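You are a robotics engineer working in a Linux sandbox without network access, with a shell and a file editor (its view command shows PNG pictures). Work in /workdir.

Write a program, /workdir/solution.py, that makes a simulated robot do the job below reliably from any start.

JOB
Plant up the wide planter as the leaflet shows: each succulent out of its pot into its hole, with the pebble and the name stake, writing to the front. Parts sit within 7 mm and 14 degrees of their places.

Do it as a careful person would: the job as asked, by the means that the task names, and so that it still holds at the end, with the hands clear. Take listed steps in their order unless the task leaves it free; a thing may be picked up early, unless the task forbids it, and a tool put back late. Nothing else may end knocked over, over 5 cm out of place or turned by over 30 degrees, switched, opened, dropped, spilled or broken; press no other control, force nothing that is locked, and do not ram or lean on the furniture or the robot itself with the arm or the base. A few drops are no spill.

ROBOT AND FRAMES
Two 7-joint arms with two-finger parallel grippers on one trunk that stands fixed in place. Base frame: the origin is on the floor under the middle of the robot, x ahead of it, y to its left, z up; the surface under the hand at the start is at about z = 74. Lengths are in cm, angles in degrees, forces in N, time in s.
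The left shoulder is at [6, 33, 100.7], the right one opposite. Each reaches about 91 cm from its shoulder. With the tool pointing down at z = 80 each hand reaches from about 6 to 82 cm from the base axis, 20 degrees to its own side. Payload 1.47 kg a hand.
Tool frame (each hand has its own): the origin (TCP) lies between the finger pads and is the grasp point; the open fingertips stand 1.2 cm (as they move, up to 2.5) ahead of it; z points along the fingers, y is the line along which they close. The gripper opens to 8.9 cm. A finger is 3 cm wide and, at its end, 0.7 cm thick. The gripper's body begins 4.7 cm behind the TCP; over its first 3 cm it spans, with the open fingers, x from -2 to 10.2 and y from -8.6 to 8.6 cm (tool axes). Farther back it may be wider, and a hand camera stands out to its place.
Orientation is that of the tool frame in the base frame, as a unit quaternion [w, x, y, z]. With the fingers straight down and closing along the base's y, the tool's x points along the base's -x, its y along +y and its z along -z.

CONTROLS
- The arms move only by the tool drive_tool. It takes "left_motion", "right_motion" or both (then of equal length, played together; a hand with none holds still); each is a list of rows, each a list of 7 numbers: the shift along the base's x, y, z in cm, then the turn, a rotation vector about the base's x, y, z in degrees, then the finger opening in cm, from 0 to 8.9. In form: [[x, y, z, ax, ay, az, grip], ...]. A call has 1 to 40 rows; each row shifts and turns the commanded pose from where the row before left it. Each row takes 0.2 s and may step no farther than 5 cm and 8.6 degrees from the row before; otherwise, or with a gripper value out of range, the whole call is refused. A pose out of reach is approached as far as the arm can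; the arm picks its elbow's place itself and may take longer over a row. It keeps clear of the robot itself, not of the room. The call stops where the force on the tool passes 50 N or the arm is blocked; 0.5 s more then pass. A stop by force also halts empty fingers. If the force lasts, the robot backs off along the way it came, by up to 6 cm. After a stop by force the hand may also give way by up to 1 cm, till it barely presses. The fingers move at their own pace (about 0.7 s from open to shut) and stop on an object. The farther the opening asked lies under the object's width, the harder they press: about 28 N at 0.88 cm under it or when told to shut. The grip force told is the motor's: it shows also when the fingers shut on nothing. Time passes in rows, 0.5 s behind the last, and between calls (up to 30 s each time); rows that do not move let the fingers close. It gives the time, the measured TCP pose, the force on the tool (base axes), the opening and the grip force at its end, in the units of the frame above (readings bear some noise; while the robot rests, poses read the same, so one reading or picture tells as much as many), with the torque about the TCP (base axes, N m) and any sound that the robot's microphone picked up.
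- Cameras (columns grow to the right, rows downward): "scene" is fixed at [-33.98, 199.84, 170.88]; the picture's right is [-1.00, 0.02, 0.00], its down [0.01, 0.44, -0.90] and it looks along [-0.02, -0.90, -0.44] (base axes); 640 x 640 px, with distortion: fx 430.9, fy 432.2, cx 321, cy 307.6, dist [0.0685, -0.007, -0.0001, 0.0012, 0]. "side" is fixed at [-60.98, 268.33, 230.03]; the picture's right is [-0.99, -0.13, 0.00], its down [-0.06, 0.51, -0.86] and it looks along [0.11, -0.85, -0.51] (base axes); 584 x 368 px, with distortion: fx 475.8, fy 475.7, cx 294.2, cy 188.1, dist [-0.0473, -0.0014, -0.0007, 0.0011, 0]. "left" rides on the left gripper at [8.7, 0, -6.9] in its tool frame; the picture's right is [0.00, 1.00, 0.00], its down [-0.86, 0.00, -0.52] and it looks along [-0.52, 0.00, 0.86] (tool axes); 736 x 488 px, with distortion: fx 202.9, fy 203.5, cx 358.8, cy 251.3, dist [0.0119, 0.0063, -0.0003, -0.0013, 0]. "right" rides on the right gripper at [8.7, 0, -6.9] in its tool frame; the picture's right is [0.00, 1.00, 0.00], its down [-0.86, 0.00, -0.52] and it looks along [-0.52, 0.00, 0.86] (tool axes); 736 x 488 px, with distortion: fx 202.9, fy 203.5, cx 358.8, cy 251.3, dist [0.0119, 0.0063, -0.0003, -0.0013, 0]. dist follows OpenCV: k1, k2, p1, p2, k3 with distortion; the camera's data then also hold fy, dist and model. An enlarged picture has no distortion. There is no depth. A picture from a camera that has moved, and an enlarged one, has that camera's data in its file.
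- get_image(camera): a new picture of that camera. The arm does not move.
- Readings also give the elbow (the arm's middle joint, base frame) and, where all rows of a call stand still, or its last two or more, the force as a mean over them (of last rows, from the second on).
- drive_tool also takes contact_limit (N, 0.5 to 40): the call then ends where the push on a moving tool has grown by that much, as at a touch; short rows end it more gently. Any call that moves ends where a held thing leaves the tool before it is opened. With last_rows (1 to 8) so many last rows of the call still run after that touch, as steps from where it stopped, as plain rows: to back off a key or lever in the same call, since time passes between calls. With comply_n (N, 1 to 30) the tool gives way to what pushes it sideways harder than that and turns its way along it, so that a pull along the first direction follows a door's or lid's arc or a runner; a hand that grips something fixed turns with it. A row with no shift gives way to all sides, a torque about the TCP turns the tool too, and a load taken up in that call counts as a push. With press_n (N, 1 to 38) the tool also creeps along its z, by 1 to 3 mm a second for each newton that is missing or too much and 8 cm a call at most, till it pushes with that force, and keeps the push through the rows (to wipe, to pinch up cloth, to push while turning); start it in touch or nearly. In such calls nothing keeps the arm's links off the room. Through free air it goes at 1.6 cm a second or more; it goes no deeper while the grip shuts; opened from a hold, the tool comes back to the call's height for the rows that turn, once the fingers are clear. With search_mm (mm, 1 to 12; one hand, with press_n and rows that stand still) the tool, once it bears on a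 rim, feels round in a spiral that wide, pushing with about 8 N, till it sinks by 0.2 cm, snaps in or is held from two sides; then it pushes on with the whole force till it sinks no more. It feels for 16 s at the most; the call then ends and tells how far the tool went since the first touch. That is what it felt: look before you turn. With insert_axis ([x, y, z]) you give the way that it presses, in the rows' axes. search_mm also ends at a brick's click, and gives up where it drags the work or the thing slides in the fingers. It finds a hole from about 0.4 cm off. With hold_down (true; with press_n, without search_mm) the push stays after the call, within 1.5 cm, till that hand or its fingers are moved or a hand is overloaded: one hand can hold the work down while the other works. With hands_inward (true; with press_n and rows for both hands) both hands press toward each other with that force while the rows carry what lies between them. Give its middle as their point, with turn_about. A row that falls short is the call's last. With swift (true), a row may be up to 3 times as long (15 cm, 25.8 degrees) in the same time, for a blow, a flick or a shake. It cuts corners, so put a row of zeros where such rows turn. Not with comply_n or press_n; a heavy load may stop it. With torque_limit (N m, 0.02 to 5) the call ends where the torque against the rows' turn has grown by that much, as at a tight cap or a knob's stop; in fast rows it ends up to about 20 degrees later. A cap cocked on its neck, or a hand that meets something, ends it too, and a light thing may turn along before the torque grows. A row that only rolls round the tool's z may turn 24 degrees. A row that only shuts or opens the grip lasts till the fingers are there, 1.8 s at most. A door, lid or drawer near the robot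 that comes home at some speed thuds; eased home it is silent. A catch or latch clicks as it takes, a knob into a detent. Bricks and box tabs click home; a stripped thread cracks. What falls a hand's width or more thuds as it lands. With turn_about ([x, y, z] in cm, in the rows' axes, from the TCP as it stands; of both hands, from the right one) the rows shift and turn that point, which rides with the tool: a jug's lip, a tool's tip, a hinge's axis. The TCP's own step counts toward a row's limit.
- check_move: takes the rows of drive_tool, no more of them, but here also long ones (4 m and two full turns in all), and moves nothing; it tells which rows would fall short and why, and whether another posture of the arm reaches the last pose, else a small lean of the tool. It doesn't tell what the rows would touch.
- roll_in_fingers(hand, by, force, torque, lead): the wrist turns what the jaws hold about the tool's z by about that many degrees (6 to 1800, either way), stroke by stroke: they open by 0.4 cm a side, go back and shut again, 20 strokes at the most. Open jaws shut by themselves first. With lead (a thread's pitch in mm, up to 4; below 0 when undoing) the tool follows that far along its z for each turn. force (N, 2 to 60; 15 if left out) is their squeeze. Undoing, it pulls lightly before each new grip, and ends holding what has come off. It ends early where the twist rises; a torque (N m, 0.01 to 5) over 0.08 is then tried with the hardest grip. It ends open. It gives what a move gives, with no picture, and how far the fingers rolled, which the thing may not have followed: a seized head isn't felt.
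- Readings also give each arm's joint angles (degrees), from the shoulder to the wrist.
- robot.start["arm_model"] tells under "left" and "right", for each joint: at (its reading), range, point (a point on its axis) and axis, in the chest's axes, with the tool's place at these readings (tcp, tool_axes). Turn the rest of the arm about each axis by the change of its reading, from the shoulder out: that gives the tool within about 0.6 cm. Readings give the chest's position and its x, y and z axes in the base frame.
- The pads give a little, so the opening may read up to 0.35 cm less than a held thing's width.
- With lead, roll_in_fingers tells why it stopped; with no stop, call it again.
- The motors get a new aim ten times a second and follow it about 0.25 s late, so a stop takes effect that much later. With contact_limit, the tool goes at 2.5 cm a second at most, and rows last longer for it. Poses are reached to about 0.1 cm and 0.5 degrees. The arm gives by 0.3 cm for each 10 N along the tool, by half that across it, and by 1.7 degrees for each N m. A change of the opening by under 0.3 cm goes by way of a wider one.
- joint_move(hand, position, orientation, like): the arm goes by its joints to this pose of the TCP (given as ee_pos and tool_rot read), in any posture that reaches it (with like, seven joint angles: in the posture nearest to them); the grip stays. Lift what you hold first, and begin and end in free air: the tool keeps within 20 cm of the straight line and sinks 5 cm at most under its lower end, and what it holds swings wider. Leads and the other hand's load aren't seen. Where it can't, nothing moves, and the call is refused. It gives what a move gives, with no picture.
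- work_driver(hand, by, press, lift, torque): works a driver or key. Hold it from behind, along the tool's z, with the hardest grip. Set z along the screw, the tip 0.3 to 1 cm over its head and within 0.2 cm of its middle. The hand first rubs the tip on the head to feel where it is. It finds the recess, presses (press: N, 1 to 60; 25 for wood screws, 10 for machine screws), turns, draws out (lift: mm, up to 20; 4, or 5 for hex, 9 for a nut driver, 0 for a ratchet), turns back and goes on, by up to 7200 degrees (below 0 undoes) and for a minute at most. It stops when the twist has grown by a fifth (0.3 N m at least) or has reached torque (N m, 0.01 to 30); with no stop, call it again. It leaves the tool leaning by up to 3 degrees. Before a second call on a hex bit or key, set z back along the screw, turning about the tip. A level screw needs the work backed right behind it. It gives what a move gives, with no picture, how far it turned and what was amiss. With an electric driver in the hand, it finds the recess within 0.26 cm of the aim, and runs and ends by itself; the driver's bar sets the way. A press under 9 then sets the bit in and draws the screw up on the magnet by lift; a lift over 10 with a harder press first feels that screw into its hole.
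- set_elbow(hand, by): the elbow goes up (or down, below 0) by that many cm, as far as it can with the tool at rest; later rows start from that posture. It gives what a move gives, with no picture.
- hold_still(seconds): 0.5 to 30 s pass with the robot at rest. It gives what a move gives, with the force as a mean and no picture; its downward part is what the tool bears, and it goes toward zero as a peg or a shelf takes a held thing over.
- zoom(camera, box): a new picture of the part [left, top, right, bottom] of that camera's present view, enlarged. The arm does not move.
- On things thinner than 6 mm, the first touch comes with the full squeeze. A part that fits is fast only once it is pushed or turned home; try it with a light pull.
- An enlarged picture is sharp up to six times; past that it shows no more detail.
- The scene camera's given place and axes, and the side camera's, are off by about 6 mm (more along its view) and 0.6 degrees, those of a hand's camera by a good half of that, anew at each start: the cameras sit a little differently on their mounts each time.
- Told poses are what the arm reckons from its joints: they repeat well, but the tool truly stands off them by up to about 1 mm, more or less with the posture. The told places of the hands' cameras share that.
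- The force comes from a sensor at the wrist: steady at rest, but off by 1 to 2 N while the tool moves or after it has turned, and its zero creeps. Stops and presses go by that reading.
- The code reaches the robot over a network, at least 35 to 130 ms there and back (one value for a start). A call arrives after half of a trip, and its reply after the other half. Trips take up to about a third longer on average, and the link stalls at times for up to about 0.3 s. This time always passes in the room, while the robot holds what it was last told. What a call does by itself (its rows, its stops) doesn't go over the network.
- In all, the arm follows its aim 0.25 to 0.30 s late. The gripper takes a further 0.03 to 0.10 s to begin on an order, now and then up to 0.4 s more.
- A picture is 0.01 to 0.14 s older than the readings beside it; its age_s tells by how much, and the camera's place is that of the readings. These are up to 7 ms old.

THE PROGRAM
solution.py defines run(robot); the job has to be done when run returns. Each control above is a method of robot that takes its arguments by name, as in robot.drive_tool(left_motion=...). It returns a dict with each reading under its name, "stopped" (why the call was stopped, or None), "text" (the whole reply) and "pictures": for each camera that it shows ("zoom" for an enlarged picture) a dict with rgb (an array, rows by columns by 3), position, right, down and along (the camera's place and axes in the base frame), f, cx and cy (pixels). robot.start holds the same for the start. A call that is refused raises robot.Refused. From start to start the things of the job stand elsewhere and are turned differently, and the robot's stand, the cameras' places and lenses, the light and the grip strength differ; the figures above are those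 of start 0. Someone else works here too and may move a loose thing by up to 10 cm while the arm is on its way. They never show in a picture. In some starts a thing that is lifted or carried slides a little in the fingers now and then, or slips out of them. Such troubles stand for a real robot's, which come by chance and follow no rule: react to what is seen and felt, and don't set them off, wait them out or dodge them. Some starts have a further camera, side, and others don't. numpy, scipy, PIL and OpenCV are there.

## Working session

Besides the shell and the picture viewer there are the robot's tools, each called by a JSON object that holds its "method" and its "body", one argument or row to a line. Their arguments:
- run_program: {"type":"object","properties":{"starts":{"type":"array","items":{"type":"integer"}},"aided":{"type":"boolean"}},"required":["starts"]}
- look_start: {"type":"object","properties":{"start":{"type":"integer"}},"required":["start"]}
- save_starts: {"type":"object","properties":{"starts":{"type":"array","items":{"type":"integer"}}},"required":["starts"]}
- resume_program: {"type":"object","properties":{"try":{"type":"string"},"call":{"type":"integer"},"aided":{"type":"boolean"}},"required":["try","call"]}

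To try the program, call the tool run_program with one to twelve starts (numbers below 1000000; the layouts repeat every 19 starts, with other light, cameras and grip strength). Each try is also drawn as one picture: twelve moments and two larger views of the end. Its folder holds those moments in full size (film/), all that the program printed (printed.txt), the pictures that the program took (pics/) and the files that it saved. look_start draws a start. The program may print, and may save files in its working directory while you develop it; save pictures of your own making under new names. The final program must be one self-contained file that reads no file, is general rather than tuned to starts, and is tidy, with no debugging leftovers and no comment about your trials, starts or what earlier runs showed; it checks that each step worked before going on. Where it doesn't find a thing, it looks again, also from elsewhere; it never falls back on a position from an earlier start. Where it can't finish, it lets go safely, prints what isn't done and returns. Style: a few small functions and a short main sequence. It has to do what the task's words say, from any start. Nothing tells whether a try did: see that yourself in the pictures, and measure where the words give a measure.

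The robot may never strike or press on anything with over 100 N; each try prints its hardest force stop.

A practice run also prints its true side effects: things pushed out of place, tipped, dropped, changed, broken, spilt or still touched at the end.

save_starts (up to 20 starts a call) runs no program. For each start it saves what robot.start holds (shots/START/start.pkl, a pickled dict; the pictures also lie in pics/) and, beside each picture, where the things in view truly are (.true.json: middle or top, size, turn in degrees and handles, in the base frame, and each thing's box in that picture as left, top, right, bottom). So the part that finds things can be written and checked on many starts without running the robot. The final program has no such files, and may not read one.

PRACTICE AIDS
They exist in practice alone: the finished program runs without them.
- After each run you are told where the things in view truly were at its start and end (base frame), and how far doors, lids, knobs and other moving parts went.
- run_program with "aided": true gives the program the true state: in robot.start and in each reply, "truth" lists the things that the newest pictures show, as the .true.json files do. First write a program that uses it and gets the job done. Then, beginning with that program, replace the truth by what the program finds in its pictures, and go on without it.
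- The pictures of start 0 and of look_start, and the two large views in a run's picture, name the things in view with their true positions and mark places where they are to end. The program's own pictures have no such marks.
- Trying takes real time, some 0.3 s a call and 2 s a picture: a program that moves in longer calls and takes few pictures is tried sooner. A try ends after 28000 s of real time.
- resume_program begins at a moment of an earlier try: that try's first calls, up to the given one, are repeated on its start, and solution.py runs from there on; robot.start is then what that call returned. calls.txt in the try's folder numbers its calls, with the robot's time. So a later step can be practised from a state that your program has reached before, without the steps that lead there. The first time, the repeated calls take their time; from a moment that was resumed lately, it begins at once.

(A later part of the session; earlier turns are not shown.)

```bash
cd /workdir/w; wc -l src/*; cat src/a_core.py src/b_arm.py
```

```text
  125 src/a_core.py
  249 src/b_arm.py
  185 src/c_view.py
  199 src/d_parts.py
  190 src/e_scene.py
  229 src/f_work.py
 1177 total
"""Plants up the succulent bowl as its leaflet shows.

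Lengths are in cm and angles in degrees; a pose is a 4 x 4 matrix in the base frame.
"""
import collections
import functools
import itertools

import cv2
import numpy as np
from scipy import ndimage
from scipy.optimize import least_squares, linear_sum_assignment, minimize
from scipy.spatial import cKDTree
from scipy.spatial.transform import Rotation

BENCH = 74.0
X, Y, Z = np.eye(3)


class Trouble(Exception):
    """A step did not work."""


def attempt(subject, step, *arguments):
    """Carries out a step and reports its trouble, if it has any."""
    try:
        step(*arguments)
    except Trouble as trouble:
        print(f"{subject}: {trouble}")


# ---------------------------------------------------------------- geometry

def pose(shift=(0, 0, 0), turn=(0, 0, 0)):
    """A pose from a position and a rotation vector."""
    out = np.eye(4)
    out[:3, :3] = cv2.Rodrigues(np.radians(np.asarray(turn, float)))[0]
    out[:3, 3] = shift
    return out


def spin(axis, angle):
    return pose(turn=np.multiply(axis, angle))


def raised(frame, height):
    return pose(height * Z) @ frame


def turned(frame, turn):
    """A frame turned about its own origin by a rotation vector in base axes."""
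    return pose(frame[:3, 3], turn) @ pose(-frame[:3, 3]) @ frame


def upright(frame):
    return frame[2, 2] > 0.999


def carry(frame, points):
    """Points given in a frame, or in each of several frames, seen from outside it."""
    shift = frame[:3, 3] if frame.ndim == 2 else frame[:, None, :3, 3]
    return np.asarray(points) @ frame[..., :3, :3].swapaxes(-1, -2) + shift


def unit(v):
    return v / np.maximum(np.linalg.norm(v, axis=-1, keepdims=True), 1e-9)


def distance(a, b):
    return np.linalg.norm(np.subtract(a, b), axis=-1)


def dot(a, b):
    return np.multiply(a, b).sum(-1)


def angle_between(a, b):
    return np.degrees(np.arccos(np.clip(dot(unit(a), unit(b)), -1, 1)))


def angle_about(axis, a, b):
    """The signed angle from a to b, which both stand square to the axis."""
    return np.degrees(np.arctan2(dot(np.cross(a, b), axis), dot(a, b)))


def corner_angle(a, b, opposite):
    """The angle between sides a and b of a triangle."""
    return np.degrees(np.arccos(np.clip((a ** 2 + b ** 2 - opposite ** 2) / (2 * a * b), -1, 1)))


def bearing(v):
    return np.degrees(np.arctan2(v[..., 1], v[..., 0]))


def heading(angle):
    return spin(Z, angle)[:3, 0]


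def wrap(angle, period=360):
    return (angle + period / 2) % period - period / 2


def swing(a, b):
    """The shortest rotation vector that takes direction a to direction b."""
    return unit(np.cross(a, b)) * angle_between(a, b)


def turn_between(a, b):
    """The rotation vector, in base axes, that takes pose a to pose b."""
    return Rotation.from_matrix(b[:3, :3] @ a[:3, :3].T).as_rotvec(degrees=True)


def grid(*axes):
    return np.stack(np.meshgrid(*axes, indexing="ij"), -1)


def block(low, high, step=np.inf):
    """Points that fill a box; without a step, its corners."""
    return grid(*[np.linspace(a, b, int((b - a) / step) + 2) for a, b in zip(low, high)]).reshape(-1, 3)


def ring(radius, z, count=12):
    return np.array([radius * heading(360 * k / count) + z * Z for k in range(count)])


# ---------------------------------------------------------------- arms

DOWN = spin(Y, 180)
UPPER_ARM, UPPER_ARM_BEND, FOREARM, FOREARM_BEND, WRIST_OFFSET, HAND = 29.8, 10.2, 35.1, 12.7, 7.6, 24.7
ELBOW_BULGE, ELBOW_RADIUS = 9, 6
OPEN = 8.8
CLEAR_HEIGHT = BENCH + 18
GRIPPER_OUTLINE = np.vstack([ring(5.5, 1), block([-2, -8.6, -5], [2, 8.6, -5]), block([11, -4, -11], [11, 4, -5])])
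HAND_OUTLINE = np.vstack([GRIPPER_OUTLINE, ring(10, -HAND - 3)])
HAND_SPINE = np.array([[0, 0, 0], [7, 0, -9], [0, 0, -9], [0, 0, -18], [0, 0, -27]])


def tool_pose(position, yaw, lean=(0, 0, 0)):
    """The tool pointing down, turned about the vertical and then leant by a rotation vector."""
    return pose(position, lean) @ spin(Z, yaw) @ DOWN


def fingertip(opening):
    """How far the fingertips stand ahead of the TCP."""
    return np.interp(opening, [0, 2.4, 4.4, 6.5, 7.8, 8.9], [2.45, 2.5, 2.38, 2.02, 1.62, 1.2])


def hand_boxes(opening):
    """Fingers, links, body, camera and wrist as (low, high) boxes in the tool frame."""
    inner, tip = opening / 2, fingertip(opening)
    finger = np.array([[[-1.5, inner, tip - 1.3], [1.5, inner + 0.7, tip]],
                       [[-1.5, inner, tip - 3.7], [1.5, inner + 1.3, tip - 1.3]],
                       [[-1.5, inner - 0.2, tip - 5.0], [1.5, inner + 1.8, tip - 3.7]],
                       [[-1.6, inner - 1.5, tip - 6.5], [1.6, inner + 3.2, tip - 5.0]],
                       [[-1.6, 0, tip - 10], [1.6, inner + 4.8, tip - 6.5]]])
    rest = [[[-2.5, -5, -9], [2.5, 5, -4.7]], [[0, -4.5, -12], [10.2, 4.5, -5.5]], [[-4.5, -5, -25], [4.5, 5, -9]]]
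    return np.concatenate([finger, np.sort(finger * [1, -1, 1], axis=1), rest])


def forearm_axes(wrist):
    """The directions of the forearm and of the elbow's axis, for wrists at these places from the shoulder."""
    outward = unit(wrist * [1, 1, 0])
    dip = np.radians(angle_between(wrist, Z) + corner_angle(distance(wrist, 0), FOREARM, UPPER_ARM) + FOREARM_BEND)
    return outward * np.sin(dip)[:, None] + Z * np.cos(dip)[:, None], np.cross(Z, outward)


def wrist_hinge(flange, along):
    """The axis about which the wrist bends. It bends upward where bending downward would twist it too far."""
    _, sideways = forearm_axes(flange)

    def across(hinge):
        return np.cross(forearm_axes(flange - WRIST_OFFSET * unit(np.cross(along, hinge)))[0], along)

    in_plane = (abs(dot(along, sideways)) < 0.22) & (dot(across(sideways), sideways) < 0.3)
    way = np.where(angle_between(across(sideways), sideways) > 115, -1, 1)[:, None]
    hinge = sideways
    for _ in range(6):
        hinge = way * unit(across(hinge))
    return np.where(in_plane[:, None], sideways, hinge)


class Arm:
    """One arm with its gripper and its camera."""

    def __init__(self, robot, name):
        self.robot, self.name = robot, name
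        self.side = 1 if name == "left" else -1
        self.shoulder = np.add(robot.start["chest position"], robot.start["arm_model"][name]["point"][1])
        self.home = tool_pose(self.shoulder + [27, 6 * self.side, 5], 180)
        self.other = None
        self.grip, self.load = OPEN, 0
        self.read(robot.start)
        self.lens = robot.start["pictures"][name]
        self.mount = np.linalg.inv(self.tool) @ camera_pose(self.lens)
        self.mount_error = np.eye(4)
        self.gains = np.ones(3)
        self.bench_end, self.back = self.shoulder[1] + 19 * self.side, self.shoulder[0] + 60

    def read(self, reply):
        w, *xyz = reply[self.name + "_tool_rot"]
        self.tool = pose(reply[self.name + "_ee_pos"], Rotation.from_quat([*xyz, w]).as_rotvec(degrees=True))
        self.opening = reply[self.name + "_opening"]
        self.joints = np.array(reply[self.name + "_joint angles"])

    def call(self, control, **arguments):
        """Uses one of the robot's controls and takes in its readings."""
        try:
            reply = control(**arguments)
        except self.robot.Refused as refusal:
            raise Trouble(str(refusal)) from refusal
        self.read(reply)
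        return reply

    def posture(self, tools):
        """The seven joint angles that reach each tool pose with the elbow up."""
        tools = np.reshape(tools, (-1, 4, 4))
        along = tools[:, :3, 2]
        flange = tools[:, :3, 3] - HAND * along - self.shoulder
        hinge = wrist_hinge(flange, along)
        offset = unit(np.cross(along, hinge))
        wrist = flange - WRIST_OFFSET * offset
        forearm, sideways = forearm_axes(wrist)
        lift = angle_between(wrist, Z) - corner_angle(distance(wrist, 0), UPPER_ARM, FOREARM) - UPPER_ARM_BEND
        elbow = 180 - corner_angle(UPPER_ARM, FOREARM, distance(wrist, 0)) + UPPER_ARM_BEND + FOREARM_BEND
        twist, bend = angle_about(forearm, sideways, hinge), angle_about(hinge, forearm, along)
        roll = angle_about(along, tools[:, :3, 0], offset)
        return np.c_[-self.side * bearing(wrist), lift, 0 * lift, elbow, -self.side * twist, bend, self.side * roll]

    def elbow_room(self, joints):
        """How far the elbow's housing, which bulges to the outside, stays within the end of the bench."""
        turn, lift = np.radians([joints[..., 0], joints[..., 1] + UPPER_ARM_BEND])
        out = ELBOW_BULGE * np.cos(turn) - UPPER_ARM * np.sin(turn) * np.sin(lift) + ELBOW_RADIUS
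        return self.side * (self.bench_end - self.shoulder[1]) - out

    def strain(self, tools):
        """How awkward each tool pose is: about 0 when easy, infinite when out of reach or without room."""
        joints = self.posture(tools)
        elbow, twist, bend, roll = joints[:, 3], abs(joints[:, 4]), joints[:, 5], abs(joints[:, 6])
        hand_room = (self.side * (self.bench_end - carry(tools, HAND_OUTLINE)[..., 1])).min(1)
        wrist_ahead = carry(tools, [-HAND * Z])[:, 0, 0] - self.shoulder[0]
        from_parked = distance(carry(tools, HAND_SPINE)[..., None, :2], carry(self.other.home, HAND_SPINE)[:, :2])
        allowed = ((elbow > 44) & (elbow < 168) & (twist < 120) & (bend > -70) & (roll < 160) & (wrist_ahead > 14)
                   & (self.elbow_room(joints) > 0) & (hand_room > 0) & (from_parked.min((1, 2)) > 15.5))
        excess = [(75 - elbow) / 30, (elbow - 155) / 20, (30 - abs(bend)) / 25, -bend / 100,
                  (twist - 50) / 40, (roll - 110) / 40]
        return np.where(allowed, np.clip(excess, 0, 1.2).sum(0), np.inf)

    def roll_to(self, tools):
        """How far the wrist has to roll to reach each tool pose."""
        return abs(self.posture(tools)[:, 6] - self.joints[6])

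    def coordinates(self, tool):
        """Position, lean and yaw, the yaw counted so that the wrist never passes its stop."""
        lean = swing(-Z, tool[:3, 2])
        yaw = bearing(-(pose(turn=-lean) @ tool)[:3, 0])
        joints = self.posture(tool)[0]
        middle = 180 + self.side * (joints[6] - joints[0])
        return np.r_[tool[:3, 3], lean, middle + wrap(yaw - middle)]

    def path(self, goal, step, lean_step, yaw_step, least=0):
        """Tool poses along the straight line to the goal."""
        a, b = self.coordinates(self.tool), self.coordinates(goal)
        turn = distance(a[3:6], b[3:6]) / lean_step + abs(a[6] - b[6]) / yaw_step
        count = int(max(distance(a[:3], b[:3]) / step, turn, least)) + 1
        return np.array([tool_pose(c[:3], c[6], c[3:6]) for c in np.linspace(a, b, count + 1)])

    def untwisted(self, tool):
        """The nearest tool pose that leans only toward the shoulder or away from it."""
        sideways, along = unit(np.cross(Z, tool[:3, 3] - self.shoulder)), tool[:3, 2]
        return turned(tool, swing(along, along - dot(along, sideways) * sideways))

    def route(self, goal):
        """Waypoints to the goal, bowed forward as far as it takes to keep the elbow off a side wall."""
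        twist = abs(self.posture(goal)[0, 4] - self.joints[4])
        options = []
        for bow in range(0, 25, 4):
            tools = self.path(goal, 12 if bow else 22 if self.holds() else 32, 30 if bow else 60, 240, twist / 80)
            tools[:, 0, 3] += bow * np.sin(np.linspace(0, np.pi, len(tools)))
            waypoints = [*map(self.untwisted, tools[1:-1]), goal]
            joints = self.posture([self.tool, *waypoints])
            room = self.elbow_room(np.linspace(joints[:-1], joints[1:], 8)).min()
            options.append((min(room, -0.5) - 0.02 * bow, waypoints))
        return max(options, key=lambda option: option[0])[1]

    def is_at(self, goal, shift=0.6, turn=3):
        return distance(self.tool[:3, 3], goal[:3, 3]) < shift and np.linalg.norm(turn_between(self.tool, goal)) < turn

    def drive(self, rows, **options):
        """Plays the rows; tells whether they ran to their end."""
        for first in range(0, len(rows), 40):
            motion = [[*map(float, row), float(self.grip)] for row in rows[first:first + 40]]
            if self.call(self.robot.drive_tool, **{self.name + "_motion": motion}, **options)["stopped"]:
                return False
        return True

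    def move(self, goal, step=3.0, **options):
        """Moves straight to a goal nearby; tells whether the tool arrived."""
        tools = self.path(goal, step, 8, 8)
        rows = [np.r_[b[:3, 3] - a[:3, 3], turn_between(a, b)] for a, b in zip(tools, tools[1:])]
        return self.drive(rows, **options) and self.is_at(goal)

    def swing_to(self, goal, split=True):
        """Moves by the joints, which keeps the elbow up and off the walls; failing that, in parts or straight."""
        *xyz, w = Rotation.from_matrix(goal[:3, :3]).as_quat().tolist()
        try:
            return not self.call(self.robot.joint_move, hand=self.name, position=goal[:3, 3].tolist(),
                                 orientation=[w, *xyz], like=self.posture(goal)[0].tolist())["stopped"]
        except Trouble:
            if split:
                return all(self.swing_to(tool, False) for tool in self.path(goal, 8, 30, 90, 1)[1:])
            return self.move(goal)

    def aloft(self, tool):
        """The pose above another at which the hand and its load pass over all that is on the bench."""
        height = CLEAR_HEIGHT + self.holds() * max(self.load - 2.5, 0)
        return raised(tool, max(height - tool[2, 3], 0))

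    def rise(self):
        goal = self.aloft(self.tool)
        if not (self.is_at(goal) or self.move(goal, 1.5) or self.is_at(goal, 3, 10)):
            raise Trouble(f"the {self.name} hand was stopped on its way up")

    def travel(self, goal):
        """Goes up to a clear height, across, and down to the goal."""
        self.rise()
        if not (all(self.swing_to(tool) for tool in self.route(self.aloft(goal)))
                and (self.is_at(goal) or self.move(goal, contact_limit=6))):
            raise Trouble(f"the {self.name} hand was stopped on its way")

        self.grip = min(opening, OPEN)
        self.drive([np.zeros(6)])

    def holds(self):
        return self.grip == 0 and self.opening > 0.5

    def park(self):
        """Goes out of the other arm's way."""
        if not self.is_at(self.home) and not self.holds():
            self.travel(self.home)

    def viewpoint(self, target, eye):
        """A reachable tool pose that sees the target past the fingers, the camera as near to eye as it gets."""
        aims = grid(range(0, 360, 15), [-22, -11, 0], [-32, -16, 0, 16, 32]).reshape(-1, 3)
        turns = np.array([spin(Z, roll) @ spin(X, up) @ spin(Y, aside) for roll, up, aside in aims])
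        for back in range(0, 40, 2):
            place = eye + back * unit(self.home[:3, 3] + [12, -10 * self.side, 8] - eye)
            tools = pose(place, swing(Z, target - place)) @ turns @ np.linalg.inv(self.mount)
            lean = angle_between(tools[:, :3, 2], -Z)
            cost = (self.strain(tools) + (lean / 45) ** 2 + (distance(aims[:, 1:], [-11, 0]) / 30) ** 2
                    + self.roll_to(tools) / 150)
            gap = distance(carry(tools, HAND_SPINE)[:, :, None], carry(self.other.tool, HAND_SPINE)).min((1, 2))
            too_far = carry(tools, GRIPPER_OUTLINE)[..., 0].max(1) > self.back + 2
            cost[(lean > 55) | (tools[:, 2, 3] < CLEAR_HEIGHT) | too_far | (gap < 18.5)] = np.inf
            if np.isfinite(cost.min()):
                return tools[cost.argmin()]
        raise Trouble("no place to look from")

    def snap(self, target, radius):
        """A picture, enlarged to what lies within the radius of the target."""
        size = np.array(self.lens["rgb"].shape[1::-1])
        sight = carry(np.linalg.inv(self.tool @ self.mount @ self.mount_error), target)
        half = size * np.clip(self.lens["f"] * radius / sight[2] / size[1], 1 / 12, 1 / 2)
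        middle = np.clip(self.lens["f"] * sight[:2] / sight[2] + [self.lens["cx"], self.lens["cy"]], half, size - half)
        box = np.r_[middle - half, middle + half].round().astype(int).tolist()
        return View(self.robot.zoom(camera=self.name, box=box)["pictures"]["zoom"], self)

    def look(self, target, offset, radius):
        """Pictures the target from the given offset, whose x counts away from the shoulder."""
        self.other.park()
        self.travel(self.viewpoint(target, target + carry(spin(Z, bearing(target - self.shoulder)), offset)))
        if self.grip < OPEN:
            self.set_grip(OPEN)
        return self.snap(target, radius)
```

```bash
cd /workdir/w; cat src/c_view.py src/d_parts.py
```

```text
# ---------------------------------------------------------------- pictures

# Ranges of hue, saturation and brightness, once the picture is scaled so that the bench has the colour WOOD.
WOOD = np.array([1, 0.78, 0.52])
COLOURS = {
    "wood": [(26, 40), (0.33, 0.72), (0.42, 9)],
    "red": [(-2, 19), (0.45, 1), (0.15, 9)],
    "dark": [(0, 50), (0, 1), (0, 0.38)],
    "pale": [(-90, 270), (0, 0.32), (0.6, 9)],
    "faded": [(-90, 270), (0, 0.42), (0.4, 9)],
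    "white": [(41, 130), (0, 0.25), (0.33, 9)],
    "copper": [(18, 32), (0.69, 1), (0.3, 9)],
    "golden": [(39, 60), (0.6, 1), (0.2, 9)],
    "green": [(68, 130), (0.35, 1), (0.1, 9)],
    "blue": [(160, 230), (0.13, 1), (0.12, 9)],
    "purple": [(-85, -14), (0.24, 1), (0.1, 9)],
    "pink": [(-13, 8), (0.25, 0.6), (0.17, 9)],
    "any": [(-90, 270), (0, 1), (0, 99)],
}


def camera_pose(picture):
    axes = Rotation.from_matrix(np.array([picture["right"], picture["down"], picture["along"]]).T)
    return pose(picture["position"], axes.as_rotvec(degrees=True))


class View:
    """One picture of a hand's camera, with both hands masked out."""

    def __init__(self, picture, arm):
        self.arm, self.told, self.rgb = arm, camera_pose(picture), picture["rgb"]
        self.f, self.centre = picture["f"], np.array([picture["cx"], picture["cy"]])
        self.size = np.array(self.rgb.shape[1::-1])
        self.sums = {}
        self.relative_to(np.eye(4))
        self.clear = np.pad(np.ones(self.size[::-1] - 2, np.uint8), 1)
        for hand in (arm, arm.other):
            for low, high in hand_boxes(hand.opening):
                self.hide(self.outline(carry(hand.tool, block(low - 0.1, high + 0.1))))

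    def outline(self, corners):
        """The pixels that a convex body covers."""
        covered = np.zeros_like(self.clear)
        if carry(self.inverse, corners)[:, 2].min() > 0.5:
            cv2.fillConvexPoly(covered, cv2.convexHull(self.project(corners).astype(np.int32)), 1)
        return covered

    def relative_to(self, frame):
        """Sets the frame in which points are given."""
        self.camera = np.linalg.inv(frame) @ self.told @ self.arm.mount_error
        self.inverse, self.eye = np.linalg.inv(self.camera), self.camera[:3, 3]
        return self

    def project(self, points):
        sight = carry(self.inverse, points)
        return self.centre + self.f * sight[..., :2] / np.maximum(sight[..., 2:], 0.5)

    def on_level(self, pixels, z):
        rays = np.c_[(pixels - self.centre) / self.f, np.ones(len(pixels))] @ self.camera[:3, :3].T
        return self.eye + rays * (z - self.eye[2]) / rays[:, 2:]

    def sample(self, image, points):
        pixels = np.clip(self.project(points).round(), 0, self.size - 1).astype(int)
        return image[pixels[..., 1], pixels[..., 0]]

    def hsv(self):
        balanced = cv2.GaussianBlur(self.rgb * self.arm.gains, (0, 0), 0.8).astype(np.float32)
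        hue, saturation, value = cv2.split(cv2.cvtColor(balanced, cv2.COLOR_RGB2HSV))
        wood = value[(abs(hue - 34) < 4) & (abs(saturation - 0.5) < 0.13) & (value > np.percentile(value, 95) / 2.5)]
        return cv2.merge([(hue + 90) % 360 - 90, saturation, value / np.median(wood if len(wood) > 500 else value)])

    def mask(self, colour):
        low, high = zip(*COLOURS[colour])
        return cv2.inRange(self.hsv, low, high) & self.clear

    def hide(self, pixels):
        self.clear, self.sums = self.clear & ~pixels, {}

    def backdrop(self):
        """The pale areas that are too large to be a part: the leaflet, the walls and the floor."""
        pale = cv2.dilate(cv2.medianBlur(self.mask("pale"), 5), np.ones((9, 9), np.uint8))
        labels = ndimage.label(pale)[0]
        return pale & (np.bincount(labels.ravel()) > 0.08 * self.f ** 2)[labels]

    def gather(self, likes, corners):
        """Adds up the weights of the colours within a convex solid's outline; a pixel counts for its first match."""
        key = tuple(likes.items())
        if key not in self.sums:
            weights = np.select([self.mask(colour) > 0 for colour in likes], list(likes.values()))
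            self.sums[key] = weights.cumsum(1, np.float32)
        x, y = cv2.convexHull(self.project(corners).astype(np.float32))[:, 0].T
        rows = np.arange(max(int(y.min()) + 1, 0), min(int(y.max()) + 1, self.size[1]))
        rise = np.roll(y, -1) - y + 1e-9
        cuts = x + (rows[:, None] - y) * ((np.roll(x, -1) - x) / rise)
        ends = np.array([cuts[:, rise < 0].max(1, initial=0), cuts[:, rise > 0].min(1)])
        left, right = self.sums[key][rows, ends.clip(0, self.size[0] - 1).astype(int)]
        return float((right - left).sum())

    def contrast(self, corners):
        """How well a small convex body's outline follows an edge in the picture, give or take a few pixels."""
        hull = cv2.convexHull(self.project(corners).astype(np.float32))[:, 0]
        middle, rays = (hull.min(0) + hull.max(0)) / 2, ring(1, 0, 60)[:, :2]
        normals = (np.roll(hull, 1, 0) - hull)[:, ::-1] * [1, -1]
        radii = 1 / (rays @ normals.T / dot(normals, hull - middle)).max(1, keepdims=True)
        middles = middle + grid(range(-7, 8), range(-7, 8)).reshape(-1, 1, 2)
        inside, outside = [cv2.remap(self.rgb, np.float32(middles + rays * (radii + k)), None, cv2.INTER_LINEAR)
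                           for k in (-1.2, 1.2)]
        step = np.log((inside + 8.0) / (outside + 8.0))
        step = np.hypot(step.mean(2), 2 * (step[..., 0] - step[..., 2]))
        return (step / (step + 0.15)).mean(1).max()


def votes(views, colour, points):
    """The share of the views that show each point in the colour."""
    shown = sum(view.sample(view.mask(colour), points) for view in views)
    return shown / (sum(view.sample(view.clear, points) for view in views) + 0.5)


def agreement(solids, frame, views, near):
    """How well solids at a pose explain the views: about the matching area, in square cm at the place near."""
    return np.mean([sum(view.gather(likes, carry(frame, corners)) for corners, likes in solids)
                    * (distance(view.eye, near) / view.f) ** 2 for view in views])


def refine(solids, frame, views, steps):
    """The best pose nearby; steps are the first shifts and turns to try, 0 for those that stay fixed."""
    moves = np.diag(steps)[np.nonzero(steps)]

    def moved(amounts):
        shift, turn = np.split(amounts @ moves, 2)
        return pose(shift) @ turned(frame, turn)

    best = np.zeros(len(moves))
    for size in (1, -0.4):
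        simplex = best + size * np.eye(len(moves) + 1, len(moves), -1)
        best = minimize(lambda amounts: -agreement(solids, moved(amounts), views, frame[:3, 3]), best,
                        method="Nelder-Mead", options=dict(initial_simplex=simplex, xatol=0.03, fatol=0.02)).x
    return moved(best)


def specks(view, middle):
    """The pixels of the white grains on the soil."""
    grey = view.rgb.mean(2).astype(np.float32)
    spots = cv2.GaussianBlur(grey, (0, 0), 0.9) - cv2.GaussianBlur(grey, (0, 0), 2.7)
    y, x = np.array(np.nonzero(((spots == ndimage.maximum_filter(spots, 7)) & (spots > 12))[1:-1, 1:-1])) + 1
    before, after = np.c_[spots[y, x - 1], spots[y - 1, x]], np.c_[spots[y, x + 1], spots[y + 1, x]]
    pixels = np.c_[x, y] + (before - after) / (before + after - 2 * spots[y, x, None] - 1e-6) / 2
    return pixels[distance(view.on_level(pixels, middle[2]), middle) < 11.3]


def pair_up(a, b):
    """Which points of two slightly shifted patterns belong together."""
    shifts = (b[None] - a[:, None]).reshape(-1, 3)
    shifts = np.r_[shifts[distance(shifts, 0) < 2], [np.zeros(3)]]
    support = cKDTree(shifts).query_ball_point(shifts, 0.12, return_length=True)
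    gap, nearest = cKDTree(b).query(a + shifts[support.argmax()])
    return np.flatnonzero(gap < 0.2), nearest[gap < 0.2]


def calibrate(arms, views, middle):
    """Finds how the cameras sit on their mounts: all views must agree on where the soil's grains lie."""
    pixels = [specks(view, middle) for view in views]

    def grains(errors):
        for arm, error in zip(arms, errors.reshape(-1, 6)):
            arm.mount_error = pose(error[:3], error[3:])
        for view in views:
            view.relative_to(np.eye(4))
        return [view.on_level(seen, middle[2]) for view, seen in zip(views, pixels)]

    def misfit(errors):
        points = grains(errors)
        return np.concatenate([points[i][a] - points[j][b] for i, j, a, b in pairs])[:, :2].ravel()

    errors = np.zeros(6 * len(arms))
    for _ in range(4):
        points = grains(errors)
        pairs = [(i, j, *pair_up(points[i], points[j])) for i, j in itertools.combinations(range(len(views)), 2)]
        errors = least_squares(lambda e: np.r_[misfit(e) / 0.1, e / 0.2], errors, loss="soft_l1").x
    left_over = misfit(errors)
    if len(left_over) < 60 * len(pairs) or np.median(abs(left_over)) > 0.12:
        raise Trouble("the views of the soil do not agree")


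# ---------------------------------------------------------------- the kit

SOIL, RIM, RIM_INSIDE, RIM_OUTSIDE = 6.6, 7.9, 12.7, 13.1
ROOT_DEPTH = 6.8
CLOSE_LOOKS = [[-15, 0, 22], [5, 16, 22], [0, 0, 26], [5, -16, 22]]
SLIDE, ON_THE_BENCH = [0.4, 0.4, 0.4, 0, 0, 0], [0.4, 0.4, 0, 0, 0, 3]
UPRIGHT, FREE = [0.5, 0.5, 0.5, 0, 0, 20], [0.5, 0.5, 0.5, 8, 8, 15]


def chamfered(*levels):
    """A tapering square body from the half width, corner cut and height above the root's foot at each level."""
    outlines = [[[half, half - cut, z - ROOT_DEPTH], [half, cut - half, z - ROOT_DEPTH]] for half, cut, z in levels]
    return np.vstack([carry(spin(Z, yaw), np.vstack(outlines)) for yaw in (0, 90, 180, 270)])


def grasps(yaws, tilts=range(-90, 91, 10), levels=(0,), back=0.8):
    """Tool poses round points on a part's axis, at the yaws and tilted about the line along which the fingers close."""
    return np.array([pose(level * Z, yaw * Z) @ DOWN @ spin(Y, tilt) @ pose(-back * Z)
                     for yaw, tilt, level in itertools.product(yaws, tilts, levels)])


def lying(height, lean=90):
    """The pose of a part that leans back, with its middle at a height."""
    return pose(height * Z, lean * Y) @ pose(3 * Z)


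def attitudes(step, period):
    """Orientations from upright to lying, about a step apart."""
    leans = [lean for tilt in range(0, 100, step) for lean in ring(tilt, 0, 1 + int(360 * heading(tilt)[1] / step))]
    return [pose(turn=lean) @ spin(Z, yaw) for lean in leans for yaw in wrap(np.arange(0, period, 30), period)]


# A solid is a convex body's corners, with weights for the colours that are expected and not expected on it.
MOUTH = [(ring(RIM_INSIDE, z, 60), {"red": -1, "pale": -1}) for z in (RIM, SOIL)]
FRONT_MARK = (block([-RIM_OUTSIDE, -2, RIM - 0.5], [-RIM_INSIDE, 2, RIM]), {"pale": 0.3, "red": -0.3})
ROOT_BALL = chamfered((1.6, 0.4, 0), (1.82, 0.45, 0.3), (2.11, 0.42, 4.5), (1.6, 0.5, 5))
POT = chamfered((2.1, 0.3, 1), (2.55, 0.3, 5.5))
PALE = {"pale": 1, "wood": -1, "dark": -0.5, "red": -0.5}

# A way to hold a part: its width there, the opening with which the fingers come, and tool poses in its frame.
Grip = collections.namedtuple("Grip", "width opening grasps")


class Part:
    """A part of the kit. Its first solid is its head, and its first grip is round that.

    Its frame has its origin in the head, foot above its lower end, and z up when it is in place.
    """

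    turns, probes, slack, grip_depth = [0], [0], 0.6, 1.8
    wobble, play, looks = SLIDE, 0.65, CLOSE_LOOKS

    def __init__(self, name, x, y, solids):
        self.name = name
        self.seat = pose([x, y, SOIL - self.sinks + self.foot])
        self.solids = self.solids_held = self.solids_on_soil = self.solids_seated = solids
        self.frame, self.set_downs, self.done = None, 0, False

    def corners(self, frame):
        return carry(frame, np.vstack([corners for corners, _ in self.solids]))

    def pixels(self, corners, views):
        """How many pixels within a body's outline have the part's colour, and how many there are."""
        return np.array([sum(view.gather({colour: 1}, corners) for view in views) for colour in (self.colour, "any")])

    def cover(self, frame, views):
        """The share of the part's head that shows in its colour at this pose, less that share in a band round it."""
        inside, wider = [self.pixels(carry(frame, scale * self.solids[0][0]), views) for scale in (1, 1.8)]
        band = wider - inside
        return inside[0] / (inside[1] + 50) - band[0] / (band[1] + 50)

    def likeness(self, frame, views, on_soil):
        """Above 1 where the views really show the part at this pose."""
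        cover = self.cover(frame, views)
        shapes = [self.solids, self.solids_seated] if on_soil else [self.solids]
        area = max(agreement(solids, frame, views, frame[:3, 3]) for solids in shapes)
        return (cover > 0.35) * cover * area / self.least_area

    def fit(self, solids, views, guess):
        """The pose near the guessed place that explains the views best."""
        merit = functools.partial(agreement, solids, views=views, near=guess[:3, 3])
        frames = [guess] + sorted(guess @ self.attitudes, key=merit)[-3:]
        return max((refine(solids, frame, views, self.freedom) for frame in frames), key=merit)

    def sits_at(self, seat, views):
        """Whether the views show the part sunk into the soil at this pose."""
        frame = refine(self.solids_seated, seat, views, self.wobble)
        counts = [self.pixels(carry(frame, corners), views) for corners, _ in self.solids_seated]
        return (distance(frame[:3, 3], seat[:3, 3]) < self.play and all(shown > 0.35 * whole for shown, whole in counts)
                and self.right_way_round(frame, views))

    def right_way_round(self, frame, views):
        return True

    def accept(self, frame, views, on_soil):
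        """Takes a fitted pose as the one in which the part rests."""
        self.frame = frame


class Plant(Part):
    foot, sinks, radius, least_area = ROOT_DEPTH, 4.4, 2.0, 2.0
    turns, freedom, attitudes = [0, 90, 180, 270], FREE, attitudes(22, 90)
    rests = [pose(foot * Z)] + [lying(2.3, 86) @ spin(Z, turn) for turn in turns]
    grips = [Grip(4.6, 6.8, grasps(range(0, 360, 15))),
             Grip(4.2, 6.2, grasps(turns, [*range(-130, -69, 15), *range(70, 131, 15)], [-3.6, -5.4], 1.6))]

    def __init__(self, name, x, y, colour, widest, top):
        """The rosette is given by its radius and height where it is widest and at its top."""
        rosette = (np.vstack([ring(1.2, -0.75), ring(*widest), ring(*top)]),
                   {colour: 0.5, "wood": -0.3, "red": -0.3, "dark": -0.3})
        root_ball = (ROOT_BALL, {colour: -0.2, "wood": -1, "dark": 1, "red": -0.2, "pale": -0.3})
        super().__init__(name, x, y, [rosette, root_ball])
        self.colour, self.solids_seated = colour, [rosette]
        self.solids_on_soil = [rosette, (ROOT_BALL, {colour: -0.2, "wood": 2.5, "red": -0.3, "any": -0.12})]
        self.potted = [rosette, (POT, {colour: -0.2, "wood": -0.5, "dark": 0.9, "red": 0.9})]

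    def accept(self, frame, views, on_soil):
        """A plant that seems nearly upright is so. If it stands high, the fingers must stay above its pot."""
        point = refine(self.solids[:1], pose(frame[:3, 3]), views, SLIDE)[:3, 3]
        height = -1 if on_soil else point[2] - self.foot - BENCH
        too_low = np.clip(BENCH - carry(frame, ROOT_BALL)[:, 2].min(), 0, 0.3)
        self.grip_depth, doubt = (1.05, 0.8) if height > 0.5 else (Part.grip_depth, 0.93)
        fits = [(doubt * agreement(self.solids, frame, views, point), raised(frame, too_low))]
        for solids, yaw, least_height in (self.potted, 0, 0.5), (self.solids, 0, -0.5), (self.solids, 45, -0.5):
            if height > least_height:
                standing = refine(solids, pose(point, yaw * Z), views, UPRIGHT)
                fits.append((agreement(solids, standing, views, point), standing))
        self.frame = max(fits, key=lambda fit: fit[0])[1]


class Stake(Part):
    foot, sinks, radius, least_area = 8.45, 3.0, 1.0, 3.5
    probes, slack = [0, 0.2, -0.2, 0.4, -0.4], 1.3
    wobble, play, looks = [0.4, 0.4, 0, 0, 4, 0], 1.25, [[-22, 0, 19], *CLOSE_LOOKS[1:]]
    colour, freedom = "pale", FREE
    attitudes = [attitude @ pose(shift * Z) for attitude in attitudes(15, 180) for shift in (0, 6)]
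    rests = [lying(0.4), lying(0.4, -90)]
    grips = [Grip(4.4, 6.0, grasps([0, 180])), Grip(1.2, 2.8, grasps([0, 180], [-110, -90, -70, 70, 90, 110], [-6]))]

    def __init__(self, name, x, y):
        plate, neck = block([-0.15, -2.2, -1.15], [0.15, 2.2, 1.15]), block([-0.15, -0.6, -5.2], [0.15, 0.6, -1.15])
        stem = np.vstack([neck, neck - 2.2 * Z, block([-0.15, -0.3, -self.foot], [0.15, 0.3, -8])])
        super().__init__(name, x, y, [(plate, PALE), (stem, PALE)])
        self.solids_seated = self.solids_on_soil = [(plate, PALE), (neck, PALE)]
        self.solids_held = [(corners, {"faded": 1, "any": -1}) for corners in (plate, stem)]

    def writing(self, frame, views):
        """Above 0 where the writing is on the frame's front, below 0 where it is on the back."""
        plate = carry(frame, block([0, -1.6, -0.6], [0, 1.6, 0.6], 0.06))
        facing = np.array([unit(frame[:3, 3] - view.eye) @ frame[:3, 0] for view in views])
        ink = np.array([np.log1p(view.sample(view.rgb, plate)[:, 0].astype(float)).std() for view in views])
        return facing ** 3 @ (np.minimum(ink, 0.2) - 0.1)

    def right_way_round(self, frame, views):
        return self.writing(frame, views) > 0

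    def accept(self, frame, views, on_soil):
        self.frame = frame if self.writing(frame, views) > 0 else frame @ spin(Z, 180)


class Pebble(Part):
    foot, sinks, radius, least_area = 1.1, 0.5, 1.0, 1.9
    colour, turns, freedom, attitudes, play = "pale", range(0, 360, 15), SLIDE, [np.eye(4)], 0.55
    rests = [pose(foot * Z)]
    grips = [Grip(2.4, 3.4, np.vstack([grasps(turns, [0]) @ pose(X / 2), grasps(turns, [0]) @ pose(-X / 2),
                                       grasps([0, 180])]))]

    def __init__(self, name, x, y):
        profile = [(0.8, -1.1), (1.15, -0.8), (1.22, 0.15), (0.7, 0.91), (0.2, 1.1)]
        super().__init__(name, x, y, [(np.vstack([ring(radius, z, 24) for radius, z in profile]), PALE)])

    def resting(self, frame, views):
        """The pebble on its flat base, on its side or on its pointed top, whichever its outline shows."""
        ways = [(0, 0), *itertools.product(range(0, 360, 10), (81, 119))]
        rests = [pose(frame[:3, 3], yaw * Z) @ spin(Y, tilt) for yaw, tilt in ways]
        return max(rests, key=lambda rest: sum(v.contrast(self.corners(rest)) + 0.01 * upright(rest) for v in views))

    def right_way_round(self, frame, views):
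        return upright(self.resting(frame, views))

    def accept(self, frame, views, on_soil):
        """Its underside is in the shade, which makes it seem higher than it is."""
        self.frame = self.resting(frame, views)
        self.frame[2, 3] -= 0.25 - 0.2 * self.frame[2, 2]


def leaflet():
    """The parts in the order of the leaflet's steps, with their places: x to the planter's back, y to its left."""
    return [Plant("purple aeonium", 6.6, -3.6, "purple", (2.55, -0.35), (1.45, 1.3)),
            Plant("blue chalk senecio", 6.6, 3.6, "blue", (2.1, 0.4), (1.8, 1.5)),
            Plant("white ghost plant", 0, -7.3, "white", (2.35, -0.15), (1.35, 1.2)),
            Plant("dwarf aloe", 0, 0, "green", (1.8, 0.2), (1.45, 1.65)),
            Plant("golden sedum", 0, 7.3, "golden", (2.25, -0.15), (1.35, 1.3)),
            Stake("name stake", 10.7, 0),
            Pebble("river pebble", -10.6, 0),
            Plant("coppertone sedum", -6.6, -3.6, "copper", (2.2, -0.1), (1.3, 1.3)),
            Plant("pink echeveria", -6.6, 3.6, "pink", (2.5, -0.25), (1.15, 1.45))]
```

```bash
cd /workdir/w; cat src/e_scene.py
```

```text
# ---------------------------------------------------------------- finding things

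CELL = 0.5
SPACE = grid(np.arange(20, 100, CELL), np.arange(-80, 80, CELL), BENCH + np.arange(0, 15, 1.0))
GROUND = SPACE[:, :, 0]


def cells(points):
    """The row and column of the ground's cell under each point."""
    index = ((points - GROUND[0, 0])[..., :2] / CELL).round()
    return index.clip(0, np.subtract(GROUND.shape[:2], 1)).astype(np.int32)


def footprint(corners, margin):
    """The cells under a convex body and within the margin of it."""
    outline = cv2.convexHull(cells(corners[:, None] + ring(margin, 0)).reshape(-1, 2)[:, ::-1].copy())
    return cv2.fillConvexPoly(np.zeros(GROUND.shape[:2], np.uint8), outline, 1) > 0


class Scene:
    """What is known of the bench and the things on it."""

    def __init__(self, robot):
        self.arms = left, right = Arm(robot, "left"), Arm(robot, "right")
        left.other, right.other = right, left
        self.parts = leaflet()
        self.planter, self.on_bench, self.overview, self.surveys, self.known = None, None, [], 0, False
        self.filled = np.ones(SPACE.shape[:3], bool)

    def arm_near(self, point):
        """The arm that is nearer to a point, favouring the one that is already out."""
        return min(self.arms, key=lambda arm: distance(arm.shoulder, point) + 9 * arm.is_at(arm.home))

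    def survey(self):
        """Pictures the whole bench, each time from other places, and finds its colour and its ends."""
        self.overview = []
        for arm in self.arms:
            middle = np.array([arm.shoulder[0] + 57, 0.8 * arm.shoulder[1], BENCH])
            offsets = carry(pose(-9 * X, 50 * self.surveys * Z), ring(-16, 36, 3)) * [1, arm.side, 1]
            views = [arm.look(middle, offset, 60) for offset in offsets]
            front = middle + block([-29, -20, 0], [-15, 20, 0], 1)
            colours = np.vstack([v.sample(v.rgb, front)[v.sample(v.clear, front) > 0] for v in views]) + 2.0
            arm.gains = WOOD / np.median(colours / colours[:, 1:2], axis=0)
            self.overview += views
        self.surveys += 1
        patches, count = ndimage.label(ndimage.binary_erosion(votes(self.overview, "wood", GROUND) > 0.3, iterations=3))
        if count == 0:
            raise Trouble("the bench is not to be seen")
        wood = GROUND[patches == 1 + np.bincount(patches.ravel())[1:].argmax()]
        self.on_bench = ((GROUND >= wood.min(0)) & (GROUND <= wood.max(0))).all(2)
        for arm in self.arms:
            arm.bench_end = arm.side * max((arm.side * wood[:, 1]).max(), arm.side * arm.bench_end)
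        for view in self.overview:
            view.hide(view.backdrop())
        self.carve(self.overview)

    def carve(self, views):
        """Space is filled unless a view shows bare wood through it or it would float; the thin stake is added."""
        seen = sum(view.sample(view.clear, SPACE) for view in views) >= 3
        self.filled = (self.filled | seen) & (votes(views, "wood", SPACE) == 0)
        for level in range(5, SPACE.shape[2]):
            self.filled[..., level] &= self.filled[..., level - 2:level].any(2)
        self.filled |= ndimage.binary_dilation(seen & (votes(views, "pale", SPACE) > 0.55))

    def find_planter(self):
        """Finds the planter's red rim in the overview, then its exact place and its front mark from close by."""
        red, wood = [votes(self.overview, colour, GROUND + RIM * Z) for colour in ("red", "wood")]
        radius = distance(grid(*2 * [np.arange(-14, 14.1, CELL)]), 0)
        rim, inside = abs(radius - RIM_INSIDE - 0.3) < 0.5, radius < RIM_INSIDE - 1.5
        match = cv2.filter2D(red, -1, rim / rim.sum()) - cv2.filter2D(red + wood, -1, inside / inside.sum())
        if match.max() < 0.2:
            raise Trouble("the planter is not to be seen")
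        middle = GROUND.reshape(-1, 3)[match.argmax()]
        for arm in self.arms:
            arm.back = middle[0] + RIM_OUTSIDE + 7
        views = [arm.look(middle + SOIL * Z, offset, 16) for arm in self.arms[::-1] for offset in CLOSE_LOOKS]
        if self.planter is None:
            calibrate(self.arms, views, middle + SOIL * Z)
            self.carve(views + [view.relative_to(np.eye(4)) for view in self.overview])
        centred = refine(MOUTH, pose(middle), views, [0.4, 0.4, 0, 0, 0, 0])
        rim = carry(centred, ring((RIM_INSIDE + RIM_OUTSIDE) / 2, RIM - 0.1, 360))
        mark = ndimage.uniform_filter1d(votes(views, "pale", rim) - votes(views, "red", rim), 17, mode="wrap")
        frame = centred @ spin(Z, 180 + mark.argmax())
        self.planter = refine(MOUTH + [FRONT_MARK], frame, views, ON_THE_BENCH)
        self.known = True
        self.check_planter(views)

    def in_planter(self, points, radius=RIM_INSIDE):
        return distance(points[..., :2], self.planter[:2, 3]) < radius

    def mouth(self, view):
        """The pixels within the planter's rim."""
        return view.outline(carry(self.planter, ring(RIM_INSIDE, RIM, 60)))

    def patches(self, part, views, area):
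        """The places within an area where the views agree on a patch of the part's colour and size, best first."""
        share = votes(views, part.colour, SPACE).astype(np.float32) ** 2
        inner, outer = [cv2.GaussianBlur(share, (0, 0), k * part.radius / CELL) for k in (0.5, 2.5)]
        likely = (distance(SPACE, self.planter[:3, 3]) < 54) & (SPACE[..., 2] < BENCH + 11)
        strength = (inner - 2 * outer) * (area & self.on_bench)[..., None] * np.where(likely, 1, 0.4)
        peaks = strength == ndimage.maximum_filter(strength, (9, 9, 7)).clip(max(0.25 * strength.max(), 0.02))
        places = SPACE[peaks][np.argsort(-strength[peaks])]
        taken = footprint(carry(self.planter, FRONT_MARK[0]), 0.7)
        for other in self.parts:
            if other.done:
                taken |= footprint(other.corners(self.planter @ other.seat), 1)
        return places[~taken[tuple(cells(places).T)]]

    def check_planter(self, views):
        """Makes sure that the red rim still shows where the planter was found."""
        rim = carry(self.planter, ring(RIM_INSIDE + 0.2, RIM - 0.3, 120))
        if votes(views, "red", rim).sum() < 0.33 * votes(views, "any", rim).sum():
            self.known = False
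            raise Trouble("the planter has moved")

    def find_near(self, part, point):
        """Looks closely round a point; tells whether the part is there, be it loose or in its place."""
        arm, views = self.arm_near(point), []
        for offset in part.looks:
            views.append(arm.look(point, offset, 13))
            part.done = len(views) > 1 and self.in_planter(point) and part.sits_at(self.planter @ part.seat, views)
            if part.done:
                return True
        for view in views:
            view.hide(view.backdrop() & ~self.mouth(view))
        self.carve(views)
        places = self.patches(part, views, distance(GROUND[..., :2], point[:2]) < 9)[:3]
        return len(places) > 0 and self.identify(part, views, places)

    def identify(self, part, views, places):
        """Fits the part at the likely places and takes the best fit, if that is good."""
        on_soil = bool(self.in_planter(places[0]))
        solids = part.solids_on_soil if on_soil else part.solids
        for view in views:  # soil looks like a root ball, and wood like its roots
            view.hide(view.mask("wood") & ~self.mouth(view) if on_soil else self.mouth(view))
        frames = [part.fit(solids, views, pose(place)) for place in places if self.in_planter(place) == on_soil]
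        frame = max(frames, key=lambda frame: part.likeness(frame, views, on_soil))
        if part.likeness(frame, views, on_soil) < 1:
            return False
        part.accept(frame, views, on_soil)
        return True

    def find(self, part):
        """Finds a part where it was last seen or else anywhere on the bench."""
        if part.frame is not None and self.find_near(part, part.frame[:3, 3]):
            return
        for attempt in range(3):
            if attempt or part.frame is not None:
                self.survey()
            if any(self.find_near(part, place) for place in self.patches(part, self.overview, True)[:3 + attempt]):
                return
        raise Trouble("it is nowhere to be seen")

    def review(self, parts):
        """Pictures the whole planter, follows it if it was nudged, and notes which of the parts are in their places."""
        middle = self.planter[:3, 3] + RIM * Z
        views = [arm.look(middle, offset, 16) for arm in self.arms for offset in CLOSE_LOOKS[::2]]
        self.planter = refine(MOUTH + [FRONT_MARK], self.planter, views, ON_THE_BENCH)
        self.check_planter(views)
        for part in parts:
            part.done = part.sits_at(self.planter @ part.seat, views)

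    def take_off_map(self, part):
        """Frees the space where a part was, unless its pot may be there."""
        if part.grip_depth == Part.grip_depth:
            self.filled[footprint(part.corners(part.frame), 0.5)] = False

    def heights(self, part):
        """How high each cell of the bench is built up by anything but the part."""
        heights = np.where(self.filled, SPACE[..., 2], BENCH)[..., :11].max(2)
        heights = ndimage.grey_opening(heights, 2)
        heights[(heights == BENCH + 10) & (GROUND[..., 0] > self.arms[0].back)] = BENCH + 30  # the leaflet
        heights[footprint(part.corners(part.frame), 1) | ~self.on_bench] = BENCH
        heights[self.in_planter(GROUND, RIM_OUTSIDE)] = BENCH + RIM
        heights[self.in_planter(GROUND, RIM_INSIDE - 0.4)] = BENCH + SOIL
        for other in self.parts:
            if other.done:
                corners = other.corners(self.planter @ other.seat)
                heights[footprint(corners, 0.2)] = corners[:, 2].max() + 0.5
        return heights

    def free_spot(self, part, arm):
        """A bare place on the bench, well back from its edge, on the arm's side and within reach of the other."""
        room = ndimage.distance_transform_edt((self.heights(part) < BENCH + 1) & self.on_bench) * CELL
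        from_edge = GROUND[..., 0] - GROUND[self.on_bench, 0].min()
        aside = abs(arm.side * GROUND[..., 1] - 7.5)
        merit = np.minimum(room, 8) - 0.5 * abs(from_edge - 16) - np.maximum(0.1 * aside, aside - 13.5)
        return GROUND.reshape(-1, 3)[merit.argmax()]
```

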